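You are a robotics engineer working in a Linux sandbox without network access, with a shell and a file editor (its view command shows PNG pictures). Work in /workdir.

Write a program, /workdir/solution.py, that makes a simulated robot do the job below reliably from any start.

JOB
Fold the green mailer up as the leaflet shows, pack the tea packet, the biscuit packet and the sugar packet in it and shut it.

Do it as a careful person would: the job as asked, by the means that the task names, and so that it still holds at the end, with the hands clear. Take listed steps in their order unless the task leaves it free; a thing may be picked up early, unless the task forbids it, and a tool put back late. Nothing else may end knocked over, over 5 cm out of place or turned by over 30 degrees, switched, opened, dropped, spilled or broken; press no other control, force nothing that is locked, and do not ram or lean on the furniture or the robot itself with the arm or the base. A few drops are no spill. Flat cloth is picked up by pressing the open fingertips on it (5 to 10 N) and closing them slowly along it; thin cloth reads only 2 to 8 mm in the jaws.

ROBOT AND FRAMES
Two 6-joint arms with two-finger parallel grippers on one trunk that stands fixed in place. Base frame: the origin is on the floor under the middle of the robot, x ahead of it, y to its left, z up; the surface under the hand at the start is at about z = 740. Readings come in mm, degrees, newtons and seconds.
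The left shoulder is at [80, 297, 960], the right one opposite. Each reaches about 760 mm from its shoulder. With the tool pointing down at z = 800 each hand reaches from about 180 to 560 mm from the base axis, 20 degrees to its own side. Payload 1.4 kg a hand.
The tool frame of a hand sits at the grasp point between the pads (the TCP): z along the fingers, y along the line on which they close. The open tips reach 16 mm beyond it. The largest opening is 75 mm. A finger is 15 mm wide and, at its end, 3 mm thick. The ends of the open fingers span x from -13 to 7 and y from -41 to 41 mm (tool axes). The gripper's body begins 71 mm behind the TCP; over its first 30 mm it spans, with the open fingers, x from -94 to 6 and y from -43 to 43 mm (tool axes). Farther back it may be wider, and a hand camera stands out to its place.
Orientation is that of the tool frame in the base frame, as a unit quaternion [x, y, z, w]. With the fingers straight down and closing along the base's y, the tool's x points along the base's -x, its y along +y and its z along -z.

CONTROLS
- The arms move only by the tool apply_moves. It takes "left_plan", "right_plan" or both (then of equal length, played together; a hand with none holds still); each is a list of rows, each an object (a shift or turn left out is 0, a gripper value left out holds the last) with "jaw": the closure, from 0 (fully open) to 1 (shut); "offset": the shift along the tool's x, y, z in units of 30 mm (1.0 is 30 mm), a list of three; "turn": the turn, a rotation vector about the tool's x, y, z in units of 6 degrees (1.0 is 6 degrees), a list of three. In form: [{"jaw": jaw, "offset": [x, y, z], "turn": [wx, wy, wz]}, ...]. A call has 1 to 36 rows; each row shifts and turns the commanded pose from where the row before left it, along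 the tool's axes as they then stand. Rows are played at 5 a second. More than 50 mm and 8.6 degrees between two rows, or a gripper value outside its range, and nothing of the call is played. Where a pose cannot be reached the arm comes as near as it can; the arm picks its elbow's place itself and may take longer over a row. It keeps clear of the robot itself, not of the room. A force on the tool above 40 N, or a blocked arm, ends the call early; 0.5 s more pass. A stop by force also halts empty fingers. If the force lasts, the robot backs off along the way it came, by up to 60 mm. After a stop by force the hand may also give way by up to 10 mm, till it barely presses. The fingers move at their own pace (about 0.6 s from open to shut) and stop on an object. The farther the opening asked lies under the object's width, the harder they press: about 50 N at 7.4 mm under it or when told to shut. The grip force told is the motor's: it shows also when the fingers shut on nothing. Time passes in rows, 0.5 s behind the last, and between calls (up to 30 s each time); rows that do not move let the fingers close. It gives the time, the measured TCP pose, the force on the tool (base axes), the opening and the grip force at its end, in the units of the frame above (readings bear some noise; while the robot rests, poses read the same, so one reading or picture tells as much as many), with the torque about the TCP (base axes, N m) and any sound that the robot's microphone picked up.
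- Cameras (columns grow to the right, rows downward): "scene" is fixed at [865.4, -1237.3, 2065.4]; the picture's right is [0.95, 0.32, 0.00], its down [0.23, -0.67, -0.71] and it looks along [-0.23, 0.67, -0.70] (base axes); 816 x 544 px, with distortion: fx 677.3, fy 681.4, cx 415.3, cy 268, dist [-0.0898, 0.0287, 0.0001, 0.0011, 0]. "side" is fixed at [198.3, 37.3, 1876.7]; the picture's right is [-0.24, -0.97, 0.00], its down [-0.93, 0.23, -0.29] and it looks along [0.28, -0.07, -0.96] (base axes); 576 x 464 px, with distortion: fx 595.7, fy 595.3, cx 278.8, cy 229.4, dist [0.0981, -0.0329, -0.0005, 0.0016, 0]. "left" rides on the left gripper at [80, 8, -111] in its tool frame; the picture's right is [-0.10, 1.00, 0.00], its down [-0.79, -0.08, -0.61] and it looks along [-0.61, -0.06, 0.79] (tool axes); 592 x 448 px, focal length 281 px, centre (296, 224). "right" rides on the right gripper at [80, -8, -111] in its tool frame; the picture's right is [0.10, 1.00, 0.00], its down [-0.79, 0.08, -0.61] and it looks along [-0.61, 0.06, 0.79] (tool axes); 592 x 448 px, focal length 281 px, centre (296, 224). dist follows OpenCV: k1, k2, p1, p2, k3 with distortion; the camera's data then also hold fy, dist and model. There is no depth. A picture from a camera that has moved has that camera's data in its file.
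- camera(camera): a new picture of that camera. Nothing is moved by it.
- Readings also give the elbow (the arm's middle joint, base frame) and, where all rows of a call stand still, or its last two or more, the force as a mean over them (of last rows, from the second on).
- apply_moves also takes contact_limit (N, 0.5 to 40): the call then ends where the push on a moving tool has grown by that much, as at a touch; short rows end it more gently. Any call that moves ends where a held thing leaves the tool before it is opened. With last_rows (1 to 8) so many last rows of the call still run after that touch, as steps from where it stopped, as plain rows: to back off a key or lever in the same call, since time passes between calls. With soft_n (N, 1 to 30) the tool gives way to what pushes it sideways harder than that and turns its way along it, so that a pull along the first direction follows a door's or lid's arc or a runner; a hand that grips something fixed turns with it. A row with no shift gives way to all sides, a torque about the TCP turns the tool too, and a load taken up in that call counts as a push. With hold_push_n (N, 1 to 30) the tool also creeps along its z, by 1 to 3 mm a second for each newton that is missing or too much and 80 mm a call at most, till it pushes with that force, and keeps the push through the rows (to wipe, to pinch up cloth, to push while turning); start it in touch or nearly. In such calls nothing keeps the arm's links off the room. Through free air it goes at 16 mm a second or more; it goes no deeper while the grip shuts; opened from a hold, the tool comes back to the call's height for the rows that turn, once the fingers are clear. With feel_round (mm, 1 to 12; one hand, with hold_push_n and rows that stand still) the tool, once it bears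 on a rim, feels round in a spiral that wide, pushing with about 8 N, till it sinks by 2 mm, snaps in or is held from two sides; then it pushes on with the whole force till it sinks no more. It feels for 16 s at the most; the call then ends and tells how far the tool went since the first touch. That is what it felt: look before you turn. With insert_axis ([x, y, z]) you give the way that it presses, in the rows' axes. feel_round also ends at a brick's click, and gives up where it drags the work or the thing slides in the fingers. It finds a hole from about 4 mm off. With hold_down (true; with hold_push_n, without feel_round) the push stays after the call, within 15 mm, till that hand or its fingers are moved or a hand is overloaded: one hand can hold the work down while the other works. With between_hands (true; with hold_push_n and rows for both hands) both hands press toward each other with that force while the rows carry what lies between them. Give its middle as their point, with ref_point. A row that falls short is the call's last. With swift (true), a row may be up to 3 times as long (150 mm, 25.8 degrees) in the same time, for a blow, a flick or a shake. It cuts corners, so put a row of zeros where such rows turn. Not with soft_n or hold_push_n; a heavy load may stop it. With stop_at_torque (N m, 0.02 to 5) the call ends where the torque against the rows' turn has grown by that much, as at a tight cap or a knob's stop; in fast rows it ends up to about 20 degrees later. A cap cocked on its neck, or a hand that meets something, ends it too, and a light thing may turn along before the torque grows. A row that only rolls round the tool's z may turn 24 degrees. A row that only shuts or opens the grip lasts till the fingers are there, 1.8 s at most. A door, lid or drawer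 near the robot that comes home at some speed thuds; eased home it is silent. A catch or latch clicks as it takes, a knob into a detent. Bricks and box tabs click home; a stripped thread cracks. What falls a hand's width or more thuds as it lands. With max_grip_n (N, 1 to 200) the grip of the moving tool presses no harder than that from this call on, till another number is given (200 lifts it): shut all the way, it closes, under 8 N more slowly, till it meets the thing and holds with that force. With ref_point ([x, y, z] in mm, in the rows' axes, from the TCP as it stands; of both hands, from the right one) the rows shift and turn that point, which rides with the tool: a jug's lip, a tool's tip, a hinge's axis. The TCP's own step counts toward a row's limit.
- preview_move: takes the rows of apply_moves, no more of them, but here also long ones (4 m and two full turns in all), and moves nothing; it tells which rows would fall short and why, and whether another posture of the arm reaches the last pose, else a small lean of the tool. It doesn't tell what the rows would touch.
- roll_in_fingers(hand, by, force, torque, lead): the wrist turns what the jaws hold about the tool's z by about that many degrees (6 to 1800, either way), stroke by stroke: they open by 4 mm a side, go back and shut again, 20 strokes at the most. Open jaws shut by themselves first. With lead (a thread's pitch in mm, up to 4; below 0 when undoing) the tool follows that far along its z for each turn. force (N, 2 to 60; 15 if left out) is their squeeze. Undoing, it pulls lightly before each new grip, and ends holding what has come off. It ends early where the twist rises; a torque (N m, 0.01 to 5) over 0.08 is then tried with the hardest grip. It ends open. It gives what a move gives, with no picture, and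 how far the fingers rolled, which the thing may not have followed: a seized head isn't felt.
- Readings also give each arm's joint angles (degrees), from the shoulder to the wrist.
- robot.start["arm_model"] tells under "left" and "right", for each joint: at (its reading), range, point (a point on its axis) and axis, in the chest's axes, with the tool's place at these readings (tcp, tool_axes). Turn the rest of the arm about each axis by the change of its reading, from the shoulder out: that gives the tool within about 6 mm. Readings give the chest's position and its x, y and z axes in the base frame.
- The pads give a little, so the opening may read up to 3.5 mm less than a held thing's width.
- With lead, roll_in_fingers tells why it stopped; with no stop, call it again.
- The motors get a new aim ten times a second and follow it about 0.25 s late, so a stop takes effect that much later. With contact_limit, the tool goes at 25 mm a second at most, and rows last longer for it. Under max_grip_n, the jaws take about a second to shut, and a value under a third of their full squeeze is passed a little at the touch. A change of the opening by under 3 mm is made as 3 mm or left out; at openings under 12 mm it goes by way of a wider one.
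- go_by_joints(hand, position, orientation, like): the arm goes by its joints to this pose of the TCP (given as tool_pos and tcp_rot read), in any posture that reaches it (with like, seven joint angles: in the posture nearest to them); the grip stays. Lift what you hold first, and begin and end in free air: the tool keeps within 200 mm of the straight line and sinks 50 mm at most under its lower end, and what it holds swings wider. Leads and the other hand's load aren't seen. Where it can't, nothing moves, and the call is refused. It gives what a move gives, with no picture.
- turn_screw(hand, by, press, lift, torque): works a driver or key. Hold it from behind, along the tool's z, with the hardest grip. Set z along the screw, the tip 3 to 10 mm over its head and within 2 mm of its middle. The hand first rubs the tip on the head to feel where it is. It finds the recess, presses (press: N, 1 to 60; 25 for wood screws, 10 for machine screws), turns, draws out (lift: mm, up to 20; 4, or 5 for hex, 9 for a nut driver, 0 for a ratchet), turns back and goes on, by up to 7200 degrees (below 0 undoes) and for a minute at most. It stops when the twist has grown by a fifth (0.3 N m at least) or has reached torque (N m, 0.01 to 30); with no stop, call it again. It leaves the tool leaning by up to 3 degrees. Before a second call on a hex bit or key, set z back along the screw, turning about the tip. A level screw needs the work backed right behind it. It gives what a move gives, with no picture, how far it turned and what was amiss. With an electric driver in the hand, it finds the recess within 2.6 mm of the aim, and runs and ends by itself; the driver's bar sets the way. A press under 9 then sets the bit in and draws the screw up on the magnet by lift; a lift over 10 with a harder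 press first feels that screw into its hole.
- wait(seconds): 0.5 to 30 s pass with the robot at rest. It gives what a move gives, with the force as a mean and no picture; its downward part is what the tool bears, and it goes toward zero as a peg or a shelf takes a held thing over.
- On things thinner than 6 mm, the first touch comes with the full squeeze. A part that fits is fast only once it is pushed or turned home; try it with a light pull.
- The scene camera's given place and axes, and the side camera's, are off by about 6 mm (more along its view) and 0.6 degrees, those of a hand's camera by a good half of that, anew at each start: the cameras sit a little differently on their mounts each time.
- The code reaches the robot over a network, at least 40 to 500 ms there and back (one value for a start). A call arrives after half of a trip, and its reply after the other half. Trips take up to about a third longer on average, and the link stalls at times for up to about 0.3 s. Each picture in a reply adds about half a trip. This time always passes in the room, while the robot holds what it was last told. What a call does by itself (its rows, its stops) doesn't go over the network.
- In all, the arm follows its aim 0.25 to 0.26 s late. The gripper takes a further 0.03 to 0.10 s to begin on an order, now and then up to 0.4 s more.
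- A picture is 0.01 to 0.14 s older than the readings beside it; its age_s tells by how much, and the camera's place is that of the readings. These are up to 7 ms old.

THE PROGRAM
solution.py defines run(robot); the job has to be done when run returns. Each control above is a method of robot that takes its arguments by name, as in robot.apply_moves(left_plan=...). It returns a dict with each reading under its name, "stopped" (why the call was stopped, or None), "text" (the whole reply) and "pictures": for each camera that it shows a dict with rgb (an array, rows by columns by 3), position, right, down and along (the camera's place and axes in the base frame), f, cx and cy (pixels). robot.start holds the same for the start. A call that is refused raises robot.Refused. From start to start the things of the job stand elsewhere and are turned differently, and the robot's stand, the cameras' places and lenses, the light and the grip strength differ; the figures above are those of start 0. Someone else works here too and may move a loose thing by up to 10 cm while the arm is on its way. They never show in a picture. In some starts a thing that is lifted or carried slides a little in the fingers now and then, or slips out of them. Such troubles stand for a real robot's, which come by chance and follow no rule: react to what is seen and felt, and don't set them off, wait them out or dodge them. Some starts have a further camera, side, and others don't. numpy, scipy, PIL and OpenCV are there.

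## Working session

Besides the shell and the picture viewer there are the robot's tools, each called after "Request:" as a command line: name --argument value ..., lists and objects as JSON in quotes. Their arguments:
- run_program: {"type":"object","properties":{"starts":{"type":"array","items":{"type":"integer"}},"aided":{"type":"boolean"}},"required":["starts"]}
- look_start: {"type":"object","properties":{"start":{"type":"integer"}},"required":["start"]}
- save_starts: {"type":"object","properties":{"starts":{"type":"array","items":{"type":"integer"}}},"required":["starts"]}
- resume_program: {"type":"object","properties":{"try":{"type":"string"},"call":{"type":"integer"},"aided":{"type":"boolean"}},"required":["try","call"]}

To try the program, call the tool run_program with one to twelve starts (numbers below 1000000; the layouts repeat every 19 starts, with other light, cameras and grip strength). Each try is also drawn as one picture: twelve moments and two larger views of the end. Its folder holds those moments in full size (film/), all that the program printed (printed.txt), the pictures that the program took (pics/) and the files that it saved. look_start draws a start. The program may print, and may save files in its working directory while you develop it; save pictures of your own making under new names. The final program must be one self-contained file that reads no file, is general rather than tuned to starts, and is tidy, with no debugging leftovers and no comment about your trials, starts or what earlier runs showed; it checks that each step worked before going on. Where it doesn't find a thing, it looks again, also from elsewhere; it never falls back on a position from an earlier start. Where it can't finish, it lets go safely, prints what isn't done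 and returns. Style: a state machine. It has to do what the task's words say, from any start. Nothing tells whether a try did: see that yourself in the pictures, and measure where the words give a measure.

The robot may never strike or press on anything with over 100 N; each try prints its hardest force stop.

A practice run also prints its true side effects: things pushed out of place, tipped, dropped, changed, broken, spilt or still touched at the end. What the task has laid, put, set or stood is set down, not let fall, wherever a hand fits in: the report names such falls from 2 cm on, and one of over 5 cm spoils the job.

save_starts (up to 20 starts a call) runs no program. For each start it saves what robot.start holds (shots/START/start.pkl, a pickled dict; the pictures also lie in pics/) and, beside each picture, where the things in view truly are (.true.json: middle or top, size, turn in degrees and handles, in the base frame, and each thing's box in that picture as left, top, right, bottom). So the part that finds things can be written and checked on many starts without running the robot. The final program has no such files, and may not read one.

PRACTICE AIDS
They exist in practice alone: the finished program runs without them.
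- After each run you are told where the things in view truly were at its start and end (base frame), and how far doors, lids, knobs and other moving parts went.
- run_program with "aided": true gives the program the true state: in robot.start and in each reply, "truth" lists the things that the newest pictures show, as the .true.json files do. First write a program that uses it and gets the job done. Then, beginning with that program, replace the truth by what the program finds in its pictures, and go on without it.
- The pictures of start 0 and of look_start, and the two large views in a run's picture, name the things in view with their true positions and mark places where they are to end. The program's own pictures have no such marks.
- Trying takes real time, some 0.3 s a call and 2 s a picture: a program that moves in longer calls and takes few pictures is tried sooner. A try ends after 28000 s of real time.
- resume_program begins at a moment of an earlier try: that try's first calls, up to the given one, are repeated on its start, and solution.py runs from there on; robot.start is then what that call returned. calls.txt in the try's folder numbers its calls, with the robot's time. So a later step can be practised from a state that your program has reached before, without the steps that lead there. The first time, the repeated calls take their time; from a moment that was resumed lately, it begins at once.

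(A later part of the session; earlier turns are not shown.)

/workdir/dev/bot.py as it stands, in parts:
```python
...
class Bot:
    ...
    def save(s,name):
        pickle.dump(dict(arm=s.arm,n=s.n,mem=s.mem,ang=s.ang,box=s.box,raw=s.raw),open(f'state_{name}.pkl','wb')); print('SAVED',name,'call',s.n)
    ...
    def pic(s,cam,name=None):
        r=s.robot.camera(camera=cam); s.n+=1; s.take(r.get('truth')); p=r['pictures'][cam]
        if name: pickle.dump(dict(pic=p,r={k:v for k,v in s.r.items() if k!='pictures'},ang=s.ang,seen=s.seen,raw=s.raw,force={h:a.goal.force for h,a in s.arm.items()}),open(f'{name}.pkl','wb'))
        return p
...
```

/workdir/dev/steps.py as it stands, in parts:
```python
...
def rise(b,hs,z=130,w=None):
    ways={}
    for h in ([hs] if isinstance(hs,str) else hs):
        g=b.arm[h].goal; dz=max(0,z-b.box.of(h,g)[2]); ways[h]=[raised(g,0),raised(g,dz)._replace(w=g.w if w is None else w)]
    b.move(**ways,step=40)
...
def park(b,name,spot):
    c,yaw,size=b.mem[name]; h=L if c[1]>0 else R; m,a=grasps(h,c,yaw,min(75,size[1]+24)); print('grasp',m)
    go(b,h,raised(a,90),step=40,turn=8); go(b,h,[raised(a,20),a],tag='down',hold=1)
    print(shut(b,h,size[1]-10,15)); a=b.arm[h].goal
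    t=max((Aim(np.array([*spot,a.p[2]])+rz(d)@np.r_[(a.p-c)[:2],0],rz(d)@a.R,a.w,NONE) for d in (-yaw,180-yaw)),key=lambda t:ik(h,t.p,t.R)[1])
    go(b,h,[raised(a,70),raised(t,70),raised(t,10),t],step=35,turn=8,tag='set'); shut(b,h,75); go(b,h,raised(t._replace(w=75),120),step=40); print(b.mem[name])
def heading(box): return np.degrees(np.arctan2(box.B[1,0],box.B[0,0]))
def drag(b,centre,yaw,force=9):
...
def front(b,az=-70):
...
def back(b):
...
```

```bash
cd /workdir; cat dev/steps.py; cat solution.py; cat dev/plan.py dev/dry.py
```

```text
from bot import *
from model import frames
L,R='left','right'; H=(L,R)
OTHER={L:R,R:L}; NONE=np.zeros(3)
ROOM=Frame([0,0,740],rz(-90))
def up(p,dz): return np.array(p,float)+[0,0,dz]
def on(panel,xyz,**angles):
    Rm,t=frames(angles)[panel]; return Rm@np.array(xyz,float)+t,Rm
def go(b,h,way,**kw): return b.move(**{h:way},**kw)
def tip(b,h,pad=0,box=None): a=b.arm[h]; return (box or b.box).of(h,a.here(a.goal.force),pad)
def raised(a,dz): return a._replace(p=a.p+[0,0,dz],force=NONE)
def rise(b,hs,z=130,w=None):
    ways={}
    for h in ([hs] if isinstance(hs,str) else hs):
        g=b.arm[h].goal; dz=max(0,z-b.box.of(h,g)[2]); ways[h]=[raised(g,0),raised(g,dz)._replace(w=g.w if w is None else w)]
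    b.move(**ways,step=40)
def press(b,h,xyz,o,force,w=0,pad=0,above=40):
    box=b.box; A=lambda p,f=0:box.aim(h,p,o,w,(0,0,-f),pad); xyz=up(xyz,clearance(o,w,pad))
    go(b,h,A(up(xyz,above)),step=40,turn=8)
    go(b,h,[A(up(xyz,6)),A(up(xyz,-2))],step=12)
    go(b,h,A(xyz,force),tag='press')
def pry(b,h,edge,radius,angle=70,push=14,o=(10,0,-90),w=40):
    box=b.box; A=lambda p,f=NONE:box.aim(h,p,o,w,f,-1); x,y=edge; z=clearance(o,w,-1)
    go(b,h,A((x+10,y,30)),step=40,turn=8)
    go(b,h,[A((x+10,y,z+6)),A((x+10,y,z-3))],step=12)
    go(b,h,A((x+10,y,z),(0,0,-3))); z=tip(b,h,-1,box)[2]
    g=OTHER[h]; hold=b.arm[g].goal
    go(b,h,[A((x,y,z),(-2,0,-3))],step=5)
    b.move(**{h:A((x,y,z),(-push,0,-3)),g:hold._replace(force=hold.force+A(NONE,(push*.4,0,0)).force)}); x=tip(b,h,-1,box)[0]
    go(b,h,[A((x-radius*(1-cs(a)),y,z+radius*sn(a)),(-push*cs(a)-sn(a),0,cs(a)-push*sn(a))) for a in np.arange(3,angle+1,5)],step=5,tag='pry')
    b.move(**{h:[raised(b.arm[h].goal,0),A((x+5,y,radius+20))],g:hold},tag='off')
def grasps(h,c,yaw,w):
    out=[]
    for flip in (0,180):
        for t in range(-45,46,5):
            Rm=rz(yaw+flip)@ry(t)@np.diag([1.,-1,-1]); z=740+2+clearance(ry(t)@np.diag([1.,-1,-1]))
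            a=Aim(np.array([*c[:2],z])-Rm@TIP,Rm,w,NONE); m=min(ik(h,a.p+[0,0,dz],a.R)[1] for dz in (0,90))
            out.append((min(m,15)-abs(t)*.2,a))
    return max(out,key=lambda x:x[0])
def lean(h,a,margin=14):
    t=a.p+a.R@TIP; axis=np.cross(unit([t[0]-60,t[1]-300*SIDE[h],0]),[0,0,1])
    for d in range(0,46,3):
        Rm=rotv(axis*np.radians(d))@a.R
        if ik(h,t-Rm@TIP,Rm)[1]>margin: break
    return a._replace(p=t-Rm@TIP,R=Rm)
def shut(b,h,w,force=200):
    go(b,h,b.arm[h].goal._replace(w=w),opts={'max_grip_n':force})
    for _ in range(4):
        w0=b.arm[h].w; b.wait(.5)
        if abs(b.arm[h].w-w0)<.5: break
    return b.arm[h].w
def park(b,name,spot):
    c,yaw,size=b.mem[name]; h=L if c[1]>0 else R; m,a=grasps(h,c,yaw,min(75,size[1]+24)); print('grasp',m)
    go(b,h,raised(a,90),step=40,turn=8); go(b,h,[raised(a,20),a],tag='down',hold=1)
    print(shut(b,h,size[1]-10,15)); a=b.arm[h].goal
    t=max((Aim(np.array([*spot,a.p[2]])+rz(d)@np.r_[(a.p-c)[:2],0],rz(d)@a.R,a.w,NONE) for d in (-yaw,180-yaw)),key=lambda t:ik(h,t.p,t.R)[1])
    go(b,h,[raised(a,70),raised(t,70),raised(t,10),t],step=35,turn=8,tag='set'); shut(b,h,75); go(b,h,raised(t._replace(w=75),120),step=40); print(b.mem[name])
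def heading(box): return np.degrees(np.arctan2(box.B[1,0],box.B[0,0]))
def drag(b,centre,yaw,force=9):
    c0,B0=b.box.c,b.box.B; turn=np.clip((yaw-heading(b.box)+180)%360-180,-60,60)
    m0=c0+B0@[0,40,0]; m1=np.array([*centre,740.])+rz(yaw)@[0,40,0]
    def A(h,u,z,f=0):
        fr=Frame(m0+(m1-m0)*u,rz(-90)); d=turn*(u-.5); m=-SIDE[h]
        return fr.aim(h,(105*cs(d),105*m*sn(d),z+2),(30,-50,-45),0,(0,0,-f))
    b.move(**{h:A(h,0,60) for h in H},step=40,turn=8)
    b.move(**{h:[A(h,0,10),A(h,0,1)] for h in H},step=12)
    def way(h):
        out=[A(h,0,3,force)]
        for u in np.linspace(0,1,9)[1:]:
            a=A(h,u,3,force); v=a.p-A(h,u-.05,3).p; out.append(a._replace(force=a.force+.35*force*v/max(np.linalg.norm(v),.5)))
        return out
    b.move(**{h:way(h) for h in H},step=12,tag='drag',hold=1); rise(b,H,60); b.angles()
def against(b,h,panel,xy,ang,o,force,w=0,pad=0,gap=0,side=0,box=None):
    p,Rm=on(panel,(*xy,3*side),**ang); n=Rm[:,2]*(1-2*side)
    return (box or b.box).aim(h,p-n*(clearance(o,w,pad,n)+gap),o,w,n*force,pad)
def mixo(a,c,u): u=np.clip(u,0,1); return tuple(np.array(a,float)*(1-u)+np.array(c,float)*u)
def world(b,h,tilt,az,roll):
    m=-SIDE[h]; return rz(-m*(heading(b.box)+90))@tool(tilt,az,roll)
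def front(b,az=-70):
    hold=world(b,L,20,-20,-20)
    b.move(left=b.box.aim(L,(55,-92,60),hold),right=b.box.aim(R,(154,-92,60),(10,0,-90),40),step=40,turn=8)
    press(b,L,(55,-92,3),hold,22)
    pry(b,R,(144,-92),54)
    rise(b,L,40); press(b,L,(10,10,3),hold,20); b.save('f1')
    o=(62,az,-90); w=60; box=b.box; z=clearance(o,w,-1); A=lambda p,f=NONE:box.aim(R,p,o,w,f,-1)
    go(b,R,[A((140,-140,60)),A((140,-138,z+8))],step=35,turn=8)
    go(b,R,A((140,-134,z),(0,0,-1.5)),tag='low',hold=1)
    go(b,R,A((125,-112,z),(0,1,-1.5)),step=8,tag='under'); b.pic(R,'under')
    for x in (105,85,62): go(b,R,A((x,-116,z+1),(-2,0,0)),step=8,tag='in')
    for ths in ((10,20,30),(45,60),(75,90),(105,120),(130,140,144)):
        go(b,R,[against(b,R,'front',(62,-118),{'front':t},o,min(6,t/3),w,-1,box=box) for t in ths],step=10,tag='sweep')
    b.pic('scene','s140'); b.wait(15); b.angles()
    go(b,R,[against(b,R,'front',(62,-118),{'front':t},o,f,w,-1,box=box) for t,f in ((130,2),(110,0),(90,0),(70,0))],step=15,tag='back')
    go(b,R,A((70,-110,110)),tag='off'); rise(b,L,120); b.save('f2')
def wall_aim(box,h,x,angle,r=52,w=30,force=NONE,lift=0,tilt=0,lean=None):
    p,Rm=on('front',(x,-59-r,1.5),front=angle)
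    return box.aim(h,up(p,lift),rx(90-(angle if lean is None else lean))@tool(tilt,0,0),w,force)
def back(b):
    box=b.box; th=b.ang.get('front',82); o1=(50,10,-90); o2=(60,40,-115); A=lambda p,o=o1,f=NONE:box.aim(L,p,o,0,f); z=clearance(o1)
    b.move(right=wall_aim(box,R,40,th,r=110),left=A((175,190,60)),step=40,turn=8)
    b.move(right=wall_aim(box,R,40,th),left=A((170,190,z+4)),step=15,hold=1,tag='at'); shut(b,R,-5)
    go(b,R,[wall_aim(box,R,40,th-d,w=-5) for d in (5,10,15)],tag='tip',hold=1); b.pic(L,'tip')
    go(b,L,[A((110,182,z+3)),A((66,175,z+8))],step=15,tag='in')
    go(b,R,wall_aim(box,R,40,th-5,w=-5),tag='untip'); shut(b,R,30); go(b,R,wall_aim(box,R,40,th,r=110),tag='free')
    box=b.box
    press(b,R,(30,15,3),world(b,R,25,-50,20),14,above=90); b.save('b1')
    S=lambda t,f:against(b,L,'lid',(64,175-t/7),{'back':t,'lid':f*1.5},mixo(o1,o2,t/60),f,box=box)
    for ts in ((15,30),(45,60),(75,90)): go(b,L,[S(t,3.5) for t in ts],step=15,tag='sweep')
    go(b,L,[S(t,f) for t,f in ((80,1),(60,0),(45,0))],tag='ease')
    rise(b,R,90); press(b,R,(145,20,3),(50,-60,-90),12,above=90); b.save('b2')
    for ts in ((60,75,90),(105,120),(130,140,144)): go(b,L,[S(t,min(4,(t-50)/10)) for t in ts],step=15,tag='sweep')
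    b.pic('scene','b140'); b.wait(15); b.angles()
    go(b,L,[S(t,f) for t,f in ((130,1),(110,0),(90,0),(70,0))],tag='ease')
    go(b,L,A((190,130,130),o2),tag='off'); go(b,R,raised(b.arm[R].goal,0)); go(b,R,box.aim(R,(190,0,110),(50,-60,-90))); b.save('b3')
import sys; sys.path.insert(0,'/workdir/dev')
from steps import *
import geo
def rows(a,c):
    return [{'offset':(a.R.T@(c.p-a.p)/30).tolist(),'turn':(np.degrees(rv(a.R,c.R))/6).tolist()}]
def run(robot):
    b=Bot(robot)
    def free(h,way):
        pl=[];a=b.arm[h].sent
        for c in way: pl+=rows(a,c); a=c
        t=robot.preview_move(**{h+'_plan':pl})['text']; return t
    def probe(h,f,lo,hi,key):
        t=free(h,[f(lo)])
        if key in t: print('  bad at start',t[:200]); return
        t=free(h,[f(lo),f(hi)])
        if key not in t: print('  never',t[:200]); return
        a,c=lo,hi
        for _ in range(7):
            m=(a+c)/2
            if key in free(h,[f(lo),f(m)]): c=m
            else: a=m
        return f(a)
    print(free(L,[ROOM.aim(L,(200,200,20),(30,0,-90))]))
    for h,X,z,o in ((L,200,20,(0,0,-90)),(L,100,-20,(30,0,-90)),(L,100,60,(0,0,-90)),(L,100,-60,(0,0,-90)),(R,100,20,(55,-45,-90)),(R,100,20,(45,-70,-90)),(R,100,-10,(50,-50,-90)),(L,200,0,(0,0,0))):
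        a=probe(h,lambda x:ROOM.aim(h,(X,x,z),o),450,170,'body')
        if a:
            P,N=geo.world(h,a[:2],75); k=P[:,2]<900; i=np.argmin(np.maximum(P[:,0]-150,P[:,2]-890)); print(h,X,z,o,a.p+a.R@TIP,N[i],P[i],ik(h,a.p,a.R)[1])
    for ol,orr in (((0,0,-90),(0,0,-90)),((0,0,0),(0,0,0)),((25,0,0),(10,0,-90)),((25,0,-90),(10,-90,0)),((10,0,-90),(45,-40,-90))):
        b.move(right=ROOM.aim(R,(200,400,150),orr,20),left=ROOM.aim(L,(250,400,150),ol,20),step=45,turn=8); go(b,R,ROOM.aim(R,(60,400,150),orr,20),step=45)
        a=probe(L,lambda x:ROOM.aim(L,(x,400,150),ol,20),240,-100,'other')
        if a: print(ol,orr,ROOM.of(L,a),geo.hands(a[:2],20,b.arm[R].sent[:2],20),geo.hands(a[:2],75,b.arm[R].sent[:2],75),geo.hands(a[:2],20,b.arm[R].raw,20))
    a=b.arm[L]; go(b,L,ROOM.aim(L,(200,400,150),(0,0,-90)),step=45,turn=8); go(b,R,ROOM.aim(R,(250,400,150),(0,0,-90)),step=45,turn=8)
    g=a.goal; go(b,L,[ROOM.aim(L,(200,400,40),(0,0,-90)),ROOM.aim(L,(200,200,40),(0,0,-90))],hold=2,tag='into'); print(b.r['text'][-500:]); print(a.raw[0],a.sent.p)
    go(b,L,ROOM.aim(L,(200,300,40),(0,0,-90)),hold=2,tag='out'); print(a.raw[0],a.sent.p)
import numpy as np, itertools
from scipy.ndimage import distance_transform_edt
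from bot import *
import geo
from geo import draw,stack
from model import PANELS,frames,CARD,inside
BOX=Frame([412,15,740],rz(-90))
def place(x,y,yaw): BOX.c=np.array([x,y,740.]); BOX.B=rz(yaw)
G0=np.array([-330,-300,-12.]); GS=3.0; GN=(220,220,110)
def grid(angles,ignore=(),hand='right'):
    if hand=='left': angles=mirror(angles); ignore=mirror({k:0 for k in ignore})
    occ=np.ones(GN,bool)
    for n,(R,t) in frames(angles).items():
        if n in ignore: continue
        poly=np.array(PANELS[n][3],float); lo,hi=poly.min(0),poly.max(0)
        p=np.stack(np.meshgrid(np.arange(lo[0],hi[0]+.1,2),np.arange(lo[1],hi[1]+.1,2)),-1).reshape(-1,2); p=p[inside(poly,p,.1)]
        i=np.round((np.c_[p,np.full(len(p),1.5)]@R.T+t-G0)/GS).astype(int); i=i[((i>=0)&(i<GN)).all(1)]; occ[tuple(i.T)]=False
    return (distance_transform_edt(occ)*GS-2).astype(np.float32)
def sparse(hand,w):
    P,N=geo.cloud(hand,w); d=np.linalg.norm(P[:,[0,2]]-TIP[[0,2]],axis=1); out=[]
    for lo,hi,st in ((0,35,3.5),(35,999,8)):
        Q=P[(d>=lo)&(d<hi)]; _,i=np.unique(np.round(Q/st),axis=0,return_index=True); out.append(Q[i])
    return np.vstack(out)
def mirror(angles): return {(k[:-1]+{'L':'R','R':'L'}[k[-1]] if k[-1] in 'LR' else k):v for k,v in angles.items()}
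def aim(hand,f,o):
    w=f.get('w',0); pad=f.get('pad',0); p=np.array(f['xyz'],float)
    if 'n' in f: p=p-np.array(f['n'])*clearance(o,w,pad,f['n'])
    return BOX.aim(hand,p,o,w,pad=pad)
def pushing(panel,xy,ang,side=0,**kw):
    R,t=frames(ang)[panel]; key=panel
    return dict(xyz=R@[*xy,3*side]+t,n=R[:,2]*(1-2*side),ang=ang,ignore=(panel,)+kw.pop('ignore',()),push=(panel,),sign=1-2*side,**kw)
def score(hand,f,O):
    """f: xyz,w,pad,ang,ignore,other(Aim),free(mm from tip that may touch). Returns slack per orientation and its parts."""
    box=BOX; w=f.get('w',0); P=sparse(hand,w); D=grid(f.get('ang',{}),f.get('ignore',()),hand); m=-SIDE[hand]; pad=f.get('pad',0)
    d=np.linalg.norm(P[:,[0,2]]-TIP[[0,2]],axis=1); use=d>f.get('free',16)
    if pad: use|=(P[:,1]*m*pad<0)&f.get('other_finger',True); d=np.where(P[:,1]*m*pad<0,np.maximum(d,40),d) if f.get('other_finger',True) else d
    near=P[(d<90)&(d>12)]; nw=1/np.clip(d[(d<90)&(d>12)]/60,.25,1); FR=frames(f.get('ang',{}))
    P=P[use]; wt=1/np.clip(d[use]/60,.25,1); oth='left' if hand=='right' else 'right'
    tree=geo.cKDTree(geo.world(oth,f['other'][:2],f['other'].w)[0]) if f.get('other') is not None else None
    out=np.full((len(O),5),-99.); Q=np.zeros((len(O),6))
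    for i,o in enumerate(O):
        a=aim(hand,f,o); q,mg=ik(hand,a.p,a.R); out[i,0]=mg; Q[i]=q
        if mg<2: continue
        W=P@a.R.T+a.p; L=(W-box.c)@box.B; out[i,1]=(L[:,2]*wt).min()
        if out[i,1]<-2: continue
        g=np.clip(np.round((L-G0)/GS).astype(int),0,np.array(GN)-1); out[i,2]=(D[tuple(g.T)]*wt).min()
        for n in f.get('push',()):
            R,t=FR[n]; K=((near@a.R.T+a.p-box.c)@box.B*[m,1,1]-t)@R; k=inside(PANELS[n][3],K[:,:2],1.0)
            if k.any(): out[i,2]=min(out[i,2],((1.5+f.get('sign',1)*(1.5-K[k,2])-1.0)*nw[k]).min())
        if out[i,2]<-4: continue
        _,_,pts,B=fk(hand,q,True); ctr=np.array([pts[3],pts[2],(pts[2]+pts[3])/2,pts[3]+45*B[:,0]]+[pts[2]+(pts[1]-pts[2])*u for u in (.25,.5)])
        g=np.clip(np.round(((ctr-box.c)@box.B-G0)/GS).astype(int),0,np.array(GN)-1); out[i,2]=min(out[i,2],D[tuple(g.T)].min()-40)
        A=np.vstack([W[::7],ctr]); r=np.r_[np.zeros(len(W[::7])),np.full(len(ctr),38)]
        board=np.maximum(A[:,0]-150,A[:,2]-890)-r; leaf=np.maximum(np.maximum(585+(A[:,2]-740)*.25-A[:,0],A[:,1]+140),A[:,2]-1010)-r
        out[i,3]=min(board.min(),leaf.min(),(A[:,2]-740-r)[-6:].min()); out[i,4]=(tree.query(A,distance_upper_bound=120)[0].clip(0,120)-r).min() if tree else 120
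    slack=np.min([out[:,0]*.8,out[:,1]*1.2,out[:,2],out[:,3]*.5,(out[:,4]-25)*.5],0)
    return slack,out,Q
def orients(tilts=range(0,71,10),azs=range(-120,121,15),rolls=range(-180,180,15)):
    return [(t,a,r) for t in tilts for a in (azs if t else [0]) for r in rolls]
def search(hand,F,O=None,cap=14,smooth=.04,top=1):
    O=O or orients(); S=[]
    for f in F:
        Of=f.get('O',O); s,out,Q=score(hand,f,Of); k=np.argsort(-s)[:700]; k=k[s[k]>min(-3,s.max()-2)]
        S.append(([Of[i] for i in k],s[k],out[k],Q[k],Rot.from_matrix([tool(*Of[i]) for i in k]).as_quat()))
    cost=lambda s:np.maximum(cap-s,0)**2/cap-.01*np.minimum(s,30)
    C=cost(S[0][1]); back=[]
    for a,b in zip(S,S[1:]):
        d=2*np.degrees(np.arccos(np.clip(np.abs(a[4]@b[4].T),0,1))); T=C[:,None]+smooth*d+smooth*d*d/20+100*(np.abs(a[3][:,None]-b[3][None]).max(-1)>60); back.append(T.argmin(0)); C=T.min(0)+cost(b[1])
    res=[]
    for j in np.argsort(C)[:top]:
        idx=[j]
        for bk in back[::-1]: idx.append(bk[idx[-1]])
        idx=idx[::-1]; res.append([s[0][i] for s,i in zip(S,idx)])
        for f,s,i in zip(F,S,idx): print(np.round(f['xyz']),s[0][i],'slack %.0f'%s[1][i],'joint,table,card,room,other',s[2][i].round(0),'best %.0f'%s[1].max())
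        print()
    return res[0]
def check(hand,F,O):
    for f,o in zip(F,O):
        s,out,Q=score(hand,f,[o]); print(np.round(f['xyz']),o,'slack %.0f'%s[0],out[0].round(0),Q[0].round(0))
def show(hand,F,O,views=((200,25),(270,8)),cols=2,**kw):
    oth='left' if hand=='right' else 'right'; ims=[]
    for f,o in zip(F,O):
        a=aim(hand,f,o); hs=[(hand,a[:2],a.w)]
        if f.get('other') is not None: hs.append((oth,f['other'][:2],f['other'].w))
        ims.append(draw((BOX.c,BOX.B),mirror(f.get('ang',{})) if hand=='left' else f.get('ang',{}),hs,views=views,size=400,**kw))
    stack(ims,cols=cols)

def fixed(hand,F,O,top=3,rows=None):
    S=np.array([score(hand,f,O)[0] for f in F]); m=(S if rows is None else S[rows]).min(0)+.02*S.clip(-5,25).mean(0)
    for k in np.argsort(-m)[:top]: print(O[k],S[:,k].round(0))
    return O[int(np.argmax(m))]
import sys,io,contextlib,pickle
from bot import *
import bot,geo
bot.DRY.append(1)
def coarse(h,a):
    P,N=geo.world(h,(a.p,a.R),round(a.w/15)*15); return P[::5],N[::5]
class Dry(Bot):
    def __init__(s,x,y,yaw,verbose=False):
        class Rb: start=pickle.load(open('/workdir/shots/12/start.pkl','rb'))
        Bot.__init__(s,Rb); s.box=Frame([x,y,740],rz(yaw)); s.raw=''; s.verbose=verbose; s.log=[]; s.r={'stopped':None}; s.snaps=[]
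    def save(s,n): pass
    def pic(s,*a): pass
    def wait(s,t=0): pass
    def angles(s): pass
    def check(s,rows,paths,tag):
        res=dict(joint=99,board=99,leaf=99,hands=99,dp=0); n=len(next(iter(rows.values())))
        for k in sorted(set(list(range(0,n,3))+[n-1])):
            cur={h:rows[h][k] if h in rows else s.arm[h].sent for h in SIDE}; W={h:coarse(h,cur[h]) for h in SIDE}
            for h in rows:
                P=W[h][0]; res['joint']=min(res['joint'],ik(h,cur[h].p,cur[h].R)[1])
                res['board']=min(res['board'],np.maximum(P[:,0]-153,P[:,2]-872).min()); res['leaf']=min(res['leaf'],np.maximum(np.maximum(600+(P[:,2]-740).clip(0)*.25-P[:,0],P[:,1]+130),P[:,2]-1010).min())
            res['hands']=min(res['hands'],geo.cKDTree(W['left'][0]).query(W['right'][0],distance_upper_bound=99)[0].min())
        for h in rows:
            a=s.arm[h]; a.sent=rows[h][-1]; a.q=a.plan(a.goal)[0]; a.w=a.goal.w; a.raw=fk(h,a.q); res['dp']=max(res['dp'],np.linalg.norm(a.sent.p-a.raw[0]))
            res['joint']=min([res['joint']]+[ik(h,p.p,p.R)[1] for p in paths[h]])
        s.log.append((tag or sys._getframe(2).f_code.co_name+':'+str(sys._getframe(2).f_lineno),res)); s.snaps.append((tag,{h:s.arm[h].goal for h in SIDE}))
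        return True
    def worst(s,start=1):
        out=''
        for k in ('joint','board','leaf','hands','dp'):
            i=start+int(np.argmin([r[k]*(-1 if k=='dp' else 1) for _,r in s.log[start:]])); out+=f'{k} {s.log[i][1][k]:.0f}@{i}{s.log[i][0]}  '
        return out
def quiet(f,*a,**k):
    with contextlib.redirect_stdout(io.StringIO()): return f(*a,**k)
```

```bash
cd /workdir; cat dev/kin.py dev/model.py dev/common.py dev/mont.py dev/out.sh
```

```text
import numpy as np
from scipy.spatial.transform import Rotation as Rot
SIDE={'left':1,'right':-1}
UPPER,FORE,FORE_OFF,WRIST,TOOL_Z,TOOL_X=264.0,252.3,np.radians(13.75),73.9,166.4,44.0
LO=np.array([-148,-88,2,-88,2,-118.]);HI=np.array([173,118,175,88,178,118.])
def unit(v): v=np.asarray(v,float); return v/np.linalg.norm(v)
def rotv(v): return Rot.from_rotvec(v).as_matrix()
def rx(d): return rotv([np.radians(d),0,0])
def ry(d): return rotv([0,np.radians(d),0])
def rz(d): return rotv([0,0,np.radians(d)])
def fk(hand,q,links=False):
    s=SIDE[hand]
    A=rz(-s*q[0]); p=np.array([60.,300.*s,960.])+A@[20,0,0]; pts=[p]
    B=A@ry(q[1]); p=p+B@[0,0,UPPER]; pts.append(p)
    B=B@ry(q[2]); p=p+B@[-FORE*np.sin(FORE_OFF),0,FORE*np.cos(FORE_OFF)]; pts.append(p)
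    B=B@ry(q[3]); p=p+B@[0,0,WRIST]; pts.append(p)
    R=B@rx(-s*(q[4]-90))@rz(-s*q[5]); p=p+R@[TOOL_X,0,TOOL_Z]
    return (p,R,pts,B) if links else (p,R)
def ik(hand,p,R):
    s=SIDE[hand]
    W=p-R@[TOOL_X,0,TOOL_Z]-[60.,300.*s,960.]
    az=np.arctan2(W[1],W[0]); M=rotv([0,0,-az])@R; z=M[:,2]
    phi=np.arctan2(z[0],z[2])%(2*np.pi); b=-np.arcsin(np.clip(z[1],-1,1))
    N=(rotv([0,phi,0])@rotv([b,0,0])).T@M; roll=np.arctan2(N[1,0],N[0,0])
    r=np.hypot(W[0],W[1])-20-WRIST*np.sin(phi); h=W[2]-WRIST*np.cos(phi)
    c=(r*r+h*h-UPPER**2-FORE**2)/(2*UPPER*FORE)
    e=np.arccos(np.clip(c,-1,1))
    q2=np.arctan2(r,h)-np.arctan2(FORE*np.sin(e),UPPER+FORE*np.cos(e)); q4=e+FORE_OFF
    q=np.degrees([-s*az,q2,q4,phi-q2-q4,np.pi/2-s*b,-s*roll])
    margin=min((q-LO).min(),(HI-q).min(),np.degrees(e)-15 if c<1 else -15-100*(c-1))
    return q,margin
def q6(r,hand): return np.delete(np.array(r[hand+'_joint angles'],float),2)
def pose(r,hand): return np.array(r[hand+'_tool_pos'],float),Rot.from_quat(r[hand+'_tcp_rot']).as_matrix()
def jac(hand,q,tp=(0,0,0)):
    p,R=fk(hand,q); P=p+R@np.asarray(tp,float); J=np.zeros((6,6))
    for j in range(6):
        d=np.array(q,float); d[j]+=1e-3; p2,R2=fk(hand,d)
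        J[:3,j]=(p2+R2@np.asarray(tp,float)-P)/np.radians(1e-3)/1000; J[3:,j]=Rot.from_matrix(R2@R.T).as_rotvec()/np.radians(1e-3)
    return J
import numpy as np, cv2
from kin import *
TABLE=740.0; CARD=3.0
def _panels():
    def full(half): return half+[(-x,y) for x,y in half[::-1]]
    P={'base':(None,None,None,full([(93.3,-59),(93.3,59)])),
       'front':('base',(0,-59),(-1,0),full([(90,-131),(90,-59)])),
       'back':('base',(0,59),(1,0),full([(90,59),(90,132)])),
       'lid':('back',(0,132),(1,0),full([(82,132),(82,246.5)])),
       'tuck':('lid',(0,246.5),(1,0),full([(77,246.5),(77,294),(75.5,301.5),(71,308),(64.5,312.5),(57,314)]))}
    for s,n in ((1,'R'),(-1,'L')):
        def m(pts): return [(s*x,y) for x,y in pts][::s]
        ax=(0,-s)
        P['outer'+n]=('base',(s*93.3,0),ax,m([(93.3,-60),(166.5,-60),(166.5,60),(93.3,60)]))
        P['top'+n]=('outer'+n,(s*166.5,0),ax,m([(166.5,-56),(173,-56),(173,56),(166.5,56)]))
        P['inner'+n]=('top'+n,(s*173,0),ax,m([(173,-56),(245,-53.5),(245,53.5),(173,56)]))
        P['fear'+n]=('front',(s*90,0),ax,m([(90,-129),(119.5,-128),(144,-114.5),(144,-68),(139,-63),(90,-62.5)]))
        P['bear'+n]=('back',(s*90,0),ax,m([(90,62.5),(139,63),(144,68),(144,114.5),(119.5,128),(90,129)]))
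        P['wing'+n]=('lid',(s*82,0),ax,m([(82,135),(92,137),(101,140.5),(112,146.5),(122,154),(131,163.5),(146,183),(146,217.5),(82,240)]))
    return P
PANELS=_panels()
def frames(angles):
    F={'base':(np.eye(3),np.zeros(3))}
    for n,(par,piv,ax,_) in PANELS.items():
        if par:
            R0,t0=F[par]; a=angles.get(n,0.0)
            if a==0: F[n]=(R0,t0); continue
            R=cv2.Rodrigues(np.radians(a)*np.array([*ax,0.]))[0]; c=np.array([*piv,CARD/2])
            F[n]=(R0@R,R0@(c-R@c)+t0)
    return F
def proj(cam,P):
    P=np.asarray(P,float); d=P-np.asarray(cam['position'])
    x=d@np.asarray(cam['right']);y=d@np.asarray(cam['down']);z=np.maximum(d@np.asarray(cam['along']),1e-3)
    x=x/z;y=y/z
    if cam.get('dist') is not None:
        k1,k2,p1,p2,k3=cam['dist']; r2=np.minimum(x*x+y*y,1.0); g=1+k1*r2+k2*r2*r2+k3*r2**3
        x,y=x*g+2*p1*x*y+p2*(r2+2*x*x), y*g+p1*(r2+2*y*y)+2*p2*x*y
    return np.stack([cam['f']*x+cam['cx'],cam.get('fy',cam['f'])*y+cam['cy']],-1)
def inside(poly,pts,margin=0.0):
    poly=np.asarray(poly,float); e=np.roll(poly,-1,0)-poly; n=np.stack([e[:,1],-e[:,0]],1)/np.linalg.norm(e,axis=1)[:,None]
    return ((pts@n.T-(poly*n).sum(1))<margin).all(-1)
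def outline(step=4.0):
    pts,nor,own=[],[],[]
    for n,(_,_,_,poly) in PANELS.items():
        poly=np.array(poly,float)
        for a,b in zip(poly,np.roll(poly,-1,0)):
            L=np.linalg.norm(b-a); k=max(1,int(L/step)); out=np.array([b[1]-a[1],a[0]-b[0]])/L
            for u in (np.arange(k)+.5)/k: pts.append(a+(b-a)*u); nor.append(out); own.append(n)
    pts,nor,own=np.array(pts),np.array(nor),np.array(own)
    cover=lambda d:np.any([inside(p[3],pts+d*nor) for p in PANELS.values()],0)
    return pts,nor,own,~cover(0.4),~cover(0.4)&~cover(2)&~cover(5)
def sample(img,uv): return cv2.remap(img,uv[...,0].astype(np.float32),uv[...,1].astype(np.float32),cv2.INTER_LINEAR,borderMode=cv2.BORDER_REPLICATE)
PTS,NOR,OWN,CUT,FREE=outline()
def fit_flat(cam,c,B,reach=(14,8,4,3,2,2),prior=(30,30,30,.1,.1,.2)):
    im=cv2.GaussianBlur(cam['rgb'].astype(np.float32),(0,0),0.7); G=im[...,1]-im[...,0]; S=im.sum(2)+30; h,w=G.shape
    P=np.c_[PTS[FREE],np.full(FREE.sum(),CARD)]; N=np.c_[NOR[FREE],np.zeros(FREE.sum())]
    x=np.zeros(6); W=lambda x,P:(P@rotv(x[3:]).T+x[:3])@B.T+c
    for r in reach:
        uv=proj(cam,W(x,P)); t=proj(cam,W(x,P+np.cross([0,0,1],N)))-uv; n=np.stack([t[:,1],-t[:,0]],1); n/=np.linalg.norm(n,axis=1)[:,None]+1e-9
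        n*=np.sign(((proj(cam,W(x,P+N))-uv)*n).sum(1))[:,None]
        s=np.arange(-r-3,r+3.01,.5); L=uv[:,None]+s[None,:,None]*n[:,None]
        g=sample(G,L); b=sample(S,L); d=(g[:,4:-8]-g[:,8:-4]); 
        ok=(g[:,:-12]/b[:,:-12]>0.07)&(g[:,12:]/b[:,12:]<0.04)&(b[:,12:]>0.9*b[:,:-12])
        k=np.argmax(d*ok,1).clip(1,d.shape[1]-2); i=np.arange(len(k)); good=ok[i,k]&(uv>3).all(1)&(uv<[w-4,h-4]).all(1)
        den=d[i,k-1]-2*d[i,k]+d[i,k+1]; off=s[6:-6][k]+.5*np.clip(.5*(d[i,k-1]-d[i,k+1])/np.minimum(den,-1e-6),-1,1)
        T=uv+off[:,None]*n
        for _ in range(3):
            u0=proj(cam,W(x,P)); e=((u0-T)*n).sum(1)
            J=np.stack([((proj(cam,W(x+np.eye(6)[j]*st,P))-u0)*n).sum(1)/st for j,st in enumerate([.1]*3+[1e-3]*3)],1)
            wt=good/(1+(e/(r/4))**2)/0.7**2; Pr=np.diag(1/np.array(prior,float)**2)
            x=x-np.linalg.solve(J.T@(J*wt[:,None])+Pr,J.T@(wt*e)+Pr@x)
    return c+B@x[:3],B@rotv(x[3:]),int((good&(abs(e)<1.2)).sum()),float(np.median(abs(e[good]))) if good.any() else 9,x
import pickle,json,numpy as np,cv2
def load(s): return pickle.load(open(f'/workdir/shots/{s}/start.pkl','rb'))
def truth(s):
    st=load(s); th={}
    for c in st['pictures']:
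        for t in json.load(open(f'/workdir/shots/{s}/pics/000_{c}.true.json'))['things']: th[t['name']]=t
    return th
def proj(cam,P):
    P=np.asarray(P,float); d=P-np.asarray(cam['position'])
    x=d@np.asarray(cam['right']);y=d@np.asarray(cam['down']);z=d@np.asarray(cam['along'])
    x=x/z;y=y/z
    if cam.get('dist') is not None:
        k1,k2,p1,p2,k3=cam['dist']; r2=x*x+y*y; g=1+k1*r2+k2*r2*r2+k3*r2**3
        x,y=x*g+2*p1*x*y+p2*(r2+2*x*x), y*g+p1*(r2+2*y*y)+2*p2*x*y
    return np.stack([cam['f']*x+cam['cx'],cam.get('fy',cam['f'])*y+cam['cy']],-1)
def rect(cam,c,yaw,xr,yr,res=1.0,z=743):
    xs=np.arange(xr[0],xr[1],res); ys=np.arange(yr[1],yr[0],-res)
    X,Y=np.meshgrid(xs,ys); a=np.radians(yaw)
    P=np.stack([c[0]+X*np.cos(a)-Y*np.sin(a),c[1]+X*np.sin(a)+Y*np.cos(a),np.full_like(X,z)],-1)
    uv=proj(cam,P).astype(np.float32)
    return cv2.remap(cam['rgb'],uv[...,0],uv[...,1],cv2.INTER_CUBIC)
import sys,pickle,glob,os,numpy as np
from PIL import Image,ImageDraw
def mont(run,names,cols=3,out='/workdir/tmp/a.png',sc=1.0):
    ims=[]
    for n in names:
        n,*crop=n.split(':')
        f=f'{run}/{n}.pkl'
        im=Image.fromarray(pickle.load(open(f,'rb'))['pic']['rgb']) if os.path.exists(f) else Image.open(glob.glob(f'{run}/pics/{n}*.png')[0])
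        if crop: im=im.crop(tuple(map(int,crop[0].split(','))))
        k=min(592*sc/im.width,448*sc/im.height); im=im.resize((int(im.width*k),int(im.height*k)),Image.BICUBIC)
        ImageDraw.Draw(im).text((4,4),n,fill=(255,0,0),font_size=16); ims.append(im)
    w,h=int(592*sc),int(448*sc); cols=min(cols,len(ims))
    W=Image.new('RGB',(w*cols,h*((len(ims)+cols-1)//cols)))
    for i,im in enumerate(ims): W.paste(im,(i%cols*w,i//cols*h))
    W.save(out)
if __name__=='__main__':
    run=sys.argv[1]; run=sorted(glob.glob('/workdir/runs/*'))[-1] if run=='.' else glob.glob(f'/workdir/runs/{run}*')[0]
    mont(run,sys.argv[2:],cols=int(os.environ.get('C',3)),sc=float(os.environ.get('S',1)))
#!/bin/bash
cut -c1-${W:-230} $(ls -d /workdir/runs/* | tail -1)/printed.txt | head -${1:-60}
```

```bash
cd /workdir; cat > solution.py <<'EOF'
import sys; sys.path.insert(0,'/workdir/dev')
from steps import *
def run(robot):
    b=Bot(robot)
    print(b.mem,b.raw)
    park(b,'sugar',(420,-430)); park(b,'biscuit',(480,440))
    rise(b,H,140)
    b.save('a')
    for _ in range(3):
        if np.linalg.norm(b.box.c[:2]-[425,25])<10 and abs(heading(b.box)+54)<4: break
        drag(b,(425,25),-54,force=5)
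    rise(b,H,100)
    b.save('b')
    front(b)
    b.pic('scene','f')
    back(b)
    b.pic('scene','b')
EOF
cat dev/geo.py | head -60
```

```text
import numpy as np, cv2
from scipy.spatial import cKDTree, ConvexHull
from kin import *
from model import PANELS, frames, CARD
from PIL import Image, ImageDraw
# hand as convex pieces in tool frame
SEC=[(16,-4.5,6.5,2),(-11,-28,6.5,6.5),(-32,-48,6.5,14),(-52,-92,6.5,22),(-62,-92,6.5,22)]
def boxv(x,y,z): return np.array([[a,b,c] for a in x for b in y for c in z],float)
def cyl(c,ax,r,h0,h1):
    ax=np.array(ax,float); u=np.cross(ax,[.3,.5,.8]); u/=np.linalg.norm(u); v=np.cross(ax,u)
    return np.array([np.array(c)+ax*h+r*(u*np.cos(t)+v*np.sin(t)) for h in (h0,h1) for t in np.arange(12)*np.pi/6])
def pieces(hand,w):
    out=[]
    for s in (1,-1):
        for i,(a,b) in enumerate(zip(SEC,SEC[1:])):
            out.append((f'f{"+-"[s<0]}{i}',np.vstack([boxv((q[1],q[2]),(s*w/2,s*(w/2+q[3])),(q[0],)) for q in (a,b)])))
    out.append(('body',boxv((-94,6),(-45,45),(-60,-101))))
    out.append(('motor',cyl((-44,0,0),(0,0,1),30,-195,-101)))
    y=8*SIDE[hand]; A=ry(-37.6)
    out.append(('cam',boxv((-21,21),(-21,21),(-23,2))@A.T+[80,y,-111]))
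    out.append(('stalk',boxv((-15,85),(y-10,y+10),(-140,-125))))
    return out
_c={}
def cloud(hand,w,step=3.0):
    k=(hand,round(w),step)
    if k not in _c:
        P=[];N=[]
        for n,v in pieces(hand,w):
            st=step if n[0]=='f' else 2.5*step
            for t in ConvexHull(v).simplices:
                a,b,c=v[t]; m=int(max(np.linalg.norm(b-a),np.linalg.norm(c-a),np.linalg.norm(c-b))/st)+1
                p=np.array([a+(b-a)*i/m+(c-a)*j/m for i in range(m+1) for j in range(m+1-i)]); P.append(p); N+=[n]*len(p)
        P=np.vstack(P); _,i=np.unique(np.round(P/(step/2)),axis=0,return_index=True); _c[k]=(P[i],np.array(N)[i])
    return _c[k]
def arm_pieces(hand,pose):
    q,m=ik(hand,*pose); p,R,pts,B=fk(hand,q,True)
    return [('j5',cyl(pts[3],B[:,0],30,-35,65)),('j4',cyl(pts[2],B[:,1],32,-38,38)),('l4',cyl(pts[2],B[:,2],28,0,74)),('fore',cyl(pts[1],unit(pts[2]-pts[1]),28,0,252))]
def world(hand,pose,w,arm=True):
    P,N=cloud(hand,w); P=P@pose[1].T+pose[0]
    if arm:
        for n,v in arm_pieces(hand,pose):
            v=np.vstack([v[:12]+(v[12:]-v[:12])*u for u in np.linspace(0,1,12)]); P=np.vstack([P,v]); N=np.r_[N,[n]*len(v)]
    return P,N
def hands(pl,wl,pr,wr):
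    A,NA=world('left',pl,wl); B,NB=world('right',pr,wr); d,i=cKDTree(A).query(B); k=d.argmin(); return round(d[k],1),str(NA[i[k]]),str(NB[k])
def polydist(poly,p):
    poly=np.asarray(poly,float); e=np.roll(poly,-1,0)-poly; d=p[:,None]-poly[None]
    u=np.clip((d*e).sum(-1)/(e*e).sum(-1),0,1); dist=np.linalg.norm(d-u[...,None]*e,axis=-1).min(1)
    ins=((e[:,0]*d[...,1]-e[:,1]*d[...,0])>=0).all(1); return np.where(ins,-dist,dist)
def card(hand,pose,w,fr,angles,lim=8):
    P,N=world(hand,pose,w); Q=(P-fr[0])@fr[1]; out={}
    if Q[:,2].min()<lim: out['table']=(round(Q[:,2].min(),1),str(N[Q[:,2].argmin()]))
    for n,(R,t) in frames(angles).items():
        L=(Q-t)@R; dz=np.abs(L[:,2]-CARD/2)-CARD/2; m=dz<lim
        if not m.any(): continue
        dp=polydist(PANELS[n][3],L[m,:2]); d=np.where((dp<0)|(dz[m]<0),np.maximum(dp,dz[m]),np.hypot(dp,dz[m])); k=d.argmin()
        if d[k]<lim: out[n]=(round(d[k],1),str(N[m][k]))
    return out
def draw(fr,angles,hs,views=((200,25),(270,5),(180,89)),size=440,span=520,centre=(0,0,70)):
    polys=[]
```

Request:
run_program --starts '[12]' --aided true

```text
start 12: the program ran to its end; ended at 214 s after 97 calls; force stops 1, the hardest at 40 N; side effects: tp sugar was dropped, not set down; sugar packet was let fall 6 cm into its place; picture: runs/028_start12/film.png
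truly, at the start (base frame, mm): green mailer middle [408.0, 50.0, 741.0], turned -90.0 degrees; tea packet middle [303.0, 476.0, 748.0], turned 45.0 degrees; green mailer inside top [412.0, 50.0, 743.0], turned -90.0 degrees; biscuit packet middle [433.0, 354.0, 748.0], turned -27.0 degrees; sugar packet middle [297.0, -202.0, 748.0], turned -116.0 degrees; green mailer right front ear middle [314.0, -67.0, 741.0], turned to -0.0 degrees (shut 90.0, open 0.0); green mailer front wall middle [313.0, 49.0, 741.0], turned to -0.0 degrees (shut 90.0, open 0.0); green mailer right outer wall middle [408.0, -80.0, 741.0], turned to -0.0 degrees (shut 90.0, open 0.0); green mailer left inner wall middle [407.0, 259.0, 741.0], turned to 0.0 degrees (shut 90.0, open 0.0); green mailer right wall top middle [408.0, -120.0, 741.0], turned to 0.0 degrees (shut 90.0, open 0.0); green mailer left wall top middle [407.0, 220.0, 741.0], turned to 0.0 degrees (shut 90.0, open 0.0); green mailer left front ear middle [313.0, 166.0, 741.0], turned to -0.0 degrees (shut 90.0, open 0.0); green mailer right inner wall middle [408.0, -159.0, 741.0], turned to 0.0 degrees (shut 90.0, open 0.0); green mailer left outer wall middle [407.0, 180.0, 741.0], turned to -0.0 degrees (shut 90.0, open 0.0); green mailer right back ear middle [502.0, -66.0, 741.0], turned to 0.0 degrees (shut 90.0, open 0.0); green mailer back wall middle [503.0, 50.0, 741.0], turned to -0.0 degrees (shut 90.0, open 0.0)
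truly, at the end (base frame, mm): green mailer middle [452.0, 66.0, 742.0], turned -42.0 degrees; tea packet middle [303.0, 476.0, 748.0], turned 45.0 degrees; green mailer inside top [454.0, 69.0, 743.0], turned -42.0 degrees; biscuit packet middle [479.0, 438.0, 748.0], turned 0.0 degrees; sugar packet middle [296.0, -210.0, 748.0], turned -123.0 degrees; green mailer right inner wall middle [608.0, -72.0, 742.0], turned to 0.1 degrees (shut 90.0, open 0.0); green mailer right wall top middle [579.0, -46.0, 742.0], turned to 1.3 degrees (shut 90.0, open 0.0); green mailer right front ear middle [485.0, -70.0, 771.0], turned to 14.9 degrees (shut 90.0, open 0.0); green mailer right outer wall middle [549.0, -20.0, 741.0], turned to -0.0 degrees (shut 90.0, open 0.0); green mailer right back ear middle [601.0, 59.0, 742.0], turned to 0.3 degrees (shut 90.0, open 0.0); green mailer left back ear middle [427.0, 214.0, 742.0], turned to 0.3 degrees (shut 90.0, open 0.0); green mailer left lid wing middle [496.0, 281.0, 742.0], turned to 0.3 degrees (shut 90.0, open 0.0); green mailer left wall top middle [325.0, 179.0, 742.0], turned to -0.0 degrees (shut 90.0, open 0.0); green mailer left inner wall middle [295.0, 205.0, 742.0], turned to 0.0 degrees (shut 90.0, open 0.0); green mailer left outer wall middle [355.0, 153.0, 742.0], turned to 0.0 degrees (shut 90.0, open 0.0); green mailer front wall middle [395.0, 3.0, 767.0], turned to 44.4 degrees (shut 90.0, open 0.0)
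truly, parts that move: green mailer right front ear turns from 90 (shut) to 0 (open) degrees: -0 at the start, -0 to 32.7 on the way, 14.9 at the end; green mailer front wall turns from 90 (shut) to 0 (open) degrees: -0 at the start, -0 to 97.7 on the way, 44.4 at the end; green mailer right outer wall turns from 90 (shut) to 0 (open) degrees: -0 at the start, -0.1 to 0.3 on the way, -0 at the end; green mailer left inner wall turns from 90 (shut) to 0 (open) degrees: 0 at the start, 0 to 0 on the way, 0 at the end; green mailer right wall top turns from 90 (shut) to 0 (open) degrees: 0 at the start, 0 to 1.4 on the way, 1.3 at the end; green mailer left wall top turns from 90 (shut) to 0 (open) degrees: 0 at the start, 0 to 0 on the way, -0 at the end; green mailer left front ear turns from 90 (shut) to 0 (open) degrees: -0 at the start, -0 to 0.2 on the way, 0.1 at the end; green mailer right inner wall turns from 90 (shut) to 0 (open) degrees: 0 at the start, 0 to 0.1 on the way, 0.1 at the end
! stopped in row 6 (left hand): the force on the tool passed its limit at 40 N (the readings are from after the stop); the commanded pose is now the mea
58 sweep r at[ 66.  -63.3  55.3] e[0. 0. 0.] F[-0.4  1.2 -2.6] w61 | [432.0, 43.0, 742.0] -56.0 0 front=61
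59 sweep r at[ 61.  -65.2  56.2] e[12.5 -5.5 -9.9] F[-0.3 -2.2  0.9] w61 | [452.0, 60.0, 742.0] -42.0 0 front=57
| [452.0, 61.0, 742.0] -42.0 0 
62 back r at[  32.  -124.1   91. ] e[4.1 1.8 8.9] F[ 0.7  2.2 -2.9] w61 | [452.0, 61.0, 741.0] -42.0 0 front=50
63 off r at[  30.5 -153.   145. ] e[3.5 1.4 8.5] F[ 0.2  2.5 -1.9] w61 | [452.0, 61.0, 741.0] -42.0 0 
SAVED f2 call 64
67 at r at[ 48.1 -89.4  51.6] e[ 8.1  3.3 10.4] F[ 0.1 -2.6  1.2] w31 67 at l at[110.2 197.2  45.8] e[-59.8   7.2  39.6] F[ 1.2 -0.9  1.6] w0 | [452.0, 61.0, 741.0] -42.0 0 
70 tip r at[  49.2 -110.1   36. ] e[ 5.1 -0.9  4.9] F[-0.6  1.3  2.6] w2 | [452.0, 70.0, 744.0] -41.0 1 front=33
72 in l at[  0.5 178.2  78.9] e[-57.2   8.1  68.7] F[ 2.4 -2.5  1.2] w0 | [452.0, 69.0, 743.0] -41.0 1 
73 untip r at[  49.2 -100.5   43.9] e[ 5.9 -0.9  5.9] F[ 0.8  0.  -1.6] w2 | [452.0, 66.0, 742.0] -42.0 0 front=44
76 free r at[  47.9 -133.1   95.8] e[ 4.6  0.7 10.4] F[-0.   2.3 -1.3] w30 | [452.0, 66.0, 742.0] -42.0 0 
79 press r at[29.8 10.3  2. ] e[-0.2 -4.7 -4.6] F[ 0.2 -0.2 12. ] w0 | [452.0, 66.0, 741.0] -42.0 0 
SAVED b1 call 79
80 sweep l at[ 18.6 151.5 117.5] e[-45.4  -6.2  62.6] F[ 1.  -2.8 -1.1] w0 | [452.0, 66.0, 741.0] -42.0 0 
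81 sweep l at[ 28.9 108.3 160.2] e[-35.1  -8.7  67.5] F[ 0.9 -2.8  1.3] w0 | [452.0, 66.0, 741.0] -42.0 0 
82 sweep l at[ 32.6  59.1 162.1] e[-31.4  -4.2  56.9] F[-1.2  3.2 -1.3] w0 | [452.0, 66.0, 741.0] -42.0 0 
83 ease l at[ 21.6 148.9 136.1] e[-42.4   7.1  62.5] F[-2.7  3.8 -2.1] w0 | [452.0, 66.0, 741.0] -42.0 0 
87 press r at[152.3  15.7  -1.7] e[ 6.6 -5.  -6.9] F[ 1.1 -1.5  9.8] w0 | [452.0, 66.0, 742.0] -42.0 0 topR=1
SAVED b2 call 87
88 sweep l at[ 31.4  56.2 161.4] e[-32.6  -6.7  56.2] F[-2.   3.7 -1.8] w0 | [452.0, 66.0, 742.0] -42.0 0 
89 sweep l at[ 30.1   7.3 140.5] e[-33.9  -4.8  51.4] F[-2.   3.3 -2.2] w0 | [452.0, 66.0, 742.0] -42.0 0 
90 sweep l at[ 22.1 -18.3 108.9] e[-41.9  -0.9  49.6] F[0.8 0.3 2. ] w0 | [452.0, 66.0, 742.0] -42.0 0 
| [452.0, 66.0, 742.0] -42.0 0 
93 ease l at[ 31.8 106.6 160.4] e[-32.2   4.   61.9] F[ 1.8 -3.7  0.4] w0 | [452.0, 66.0, 742.0] -42.0 0 
94 off l at[163.5 136.8 175.1] e[-26.5   6.8  45.1] F[ 0.2 -3.4  1.1] w0 | [452.0, 66.0, 742.0] -42.0 0 
SAVED b3 call 96
```

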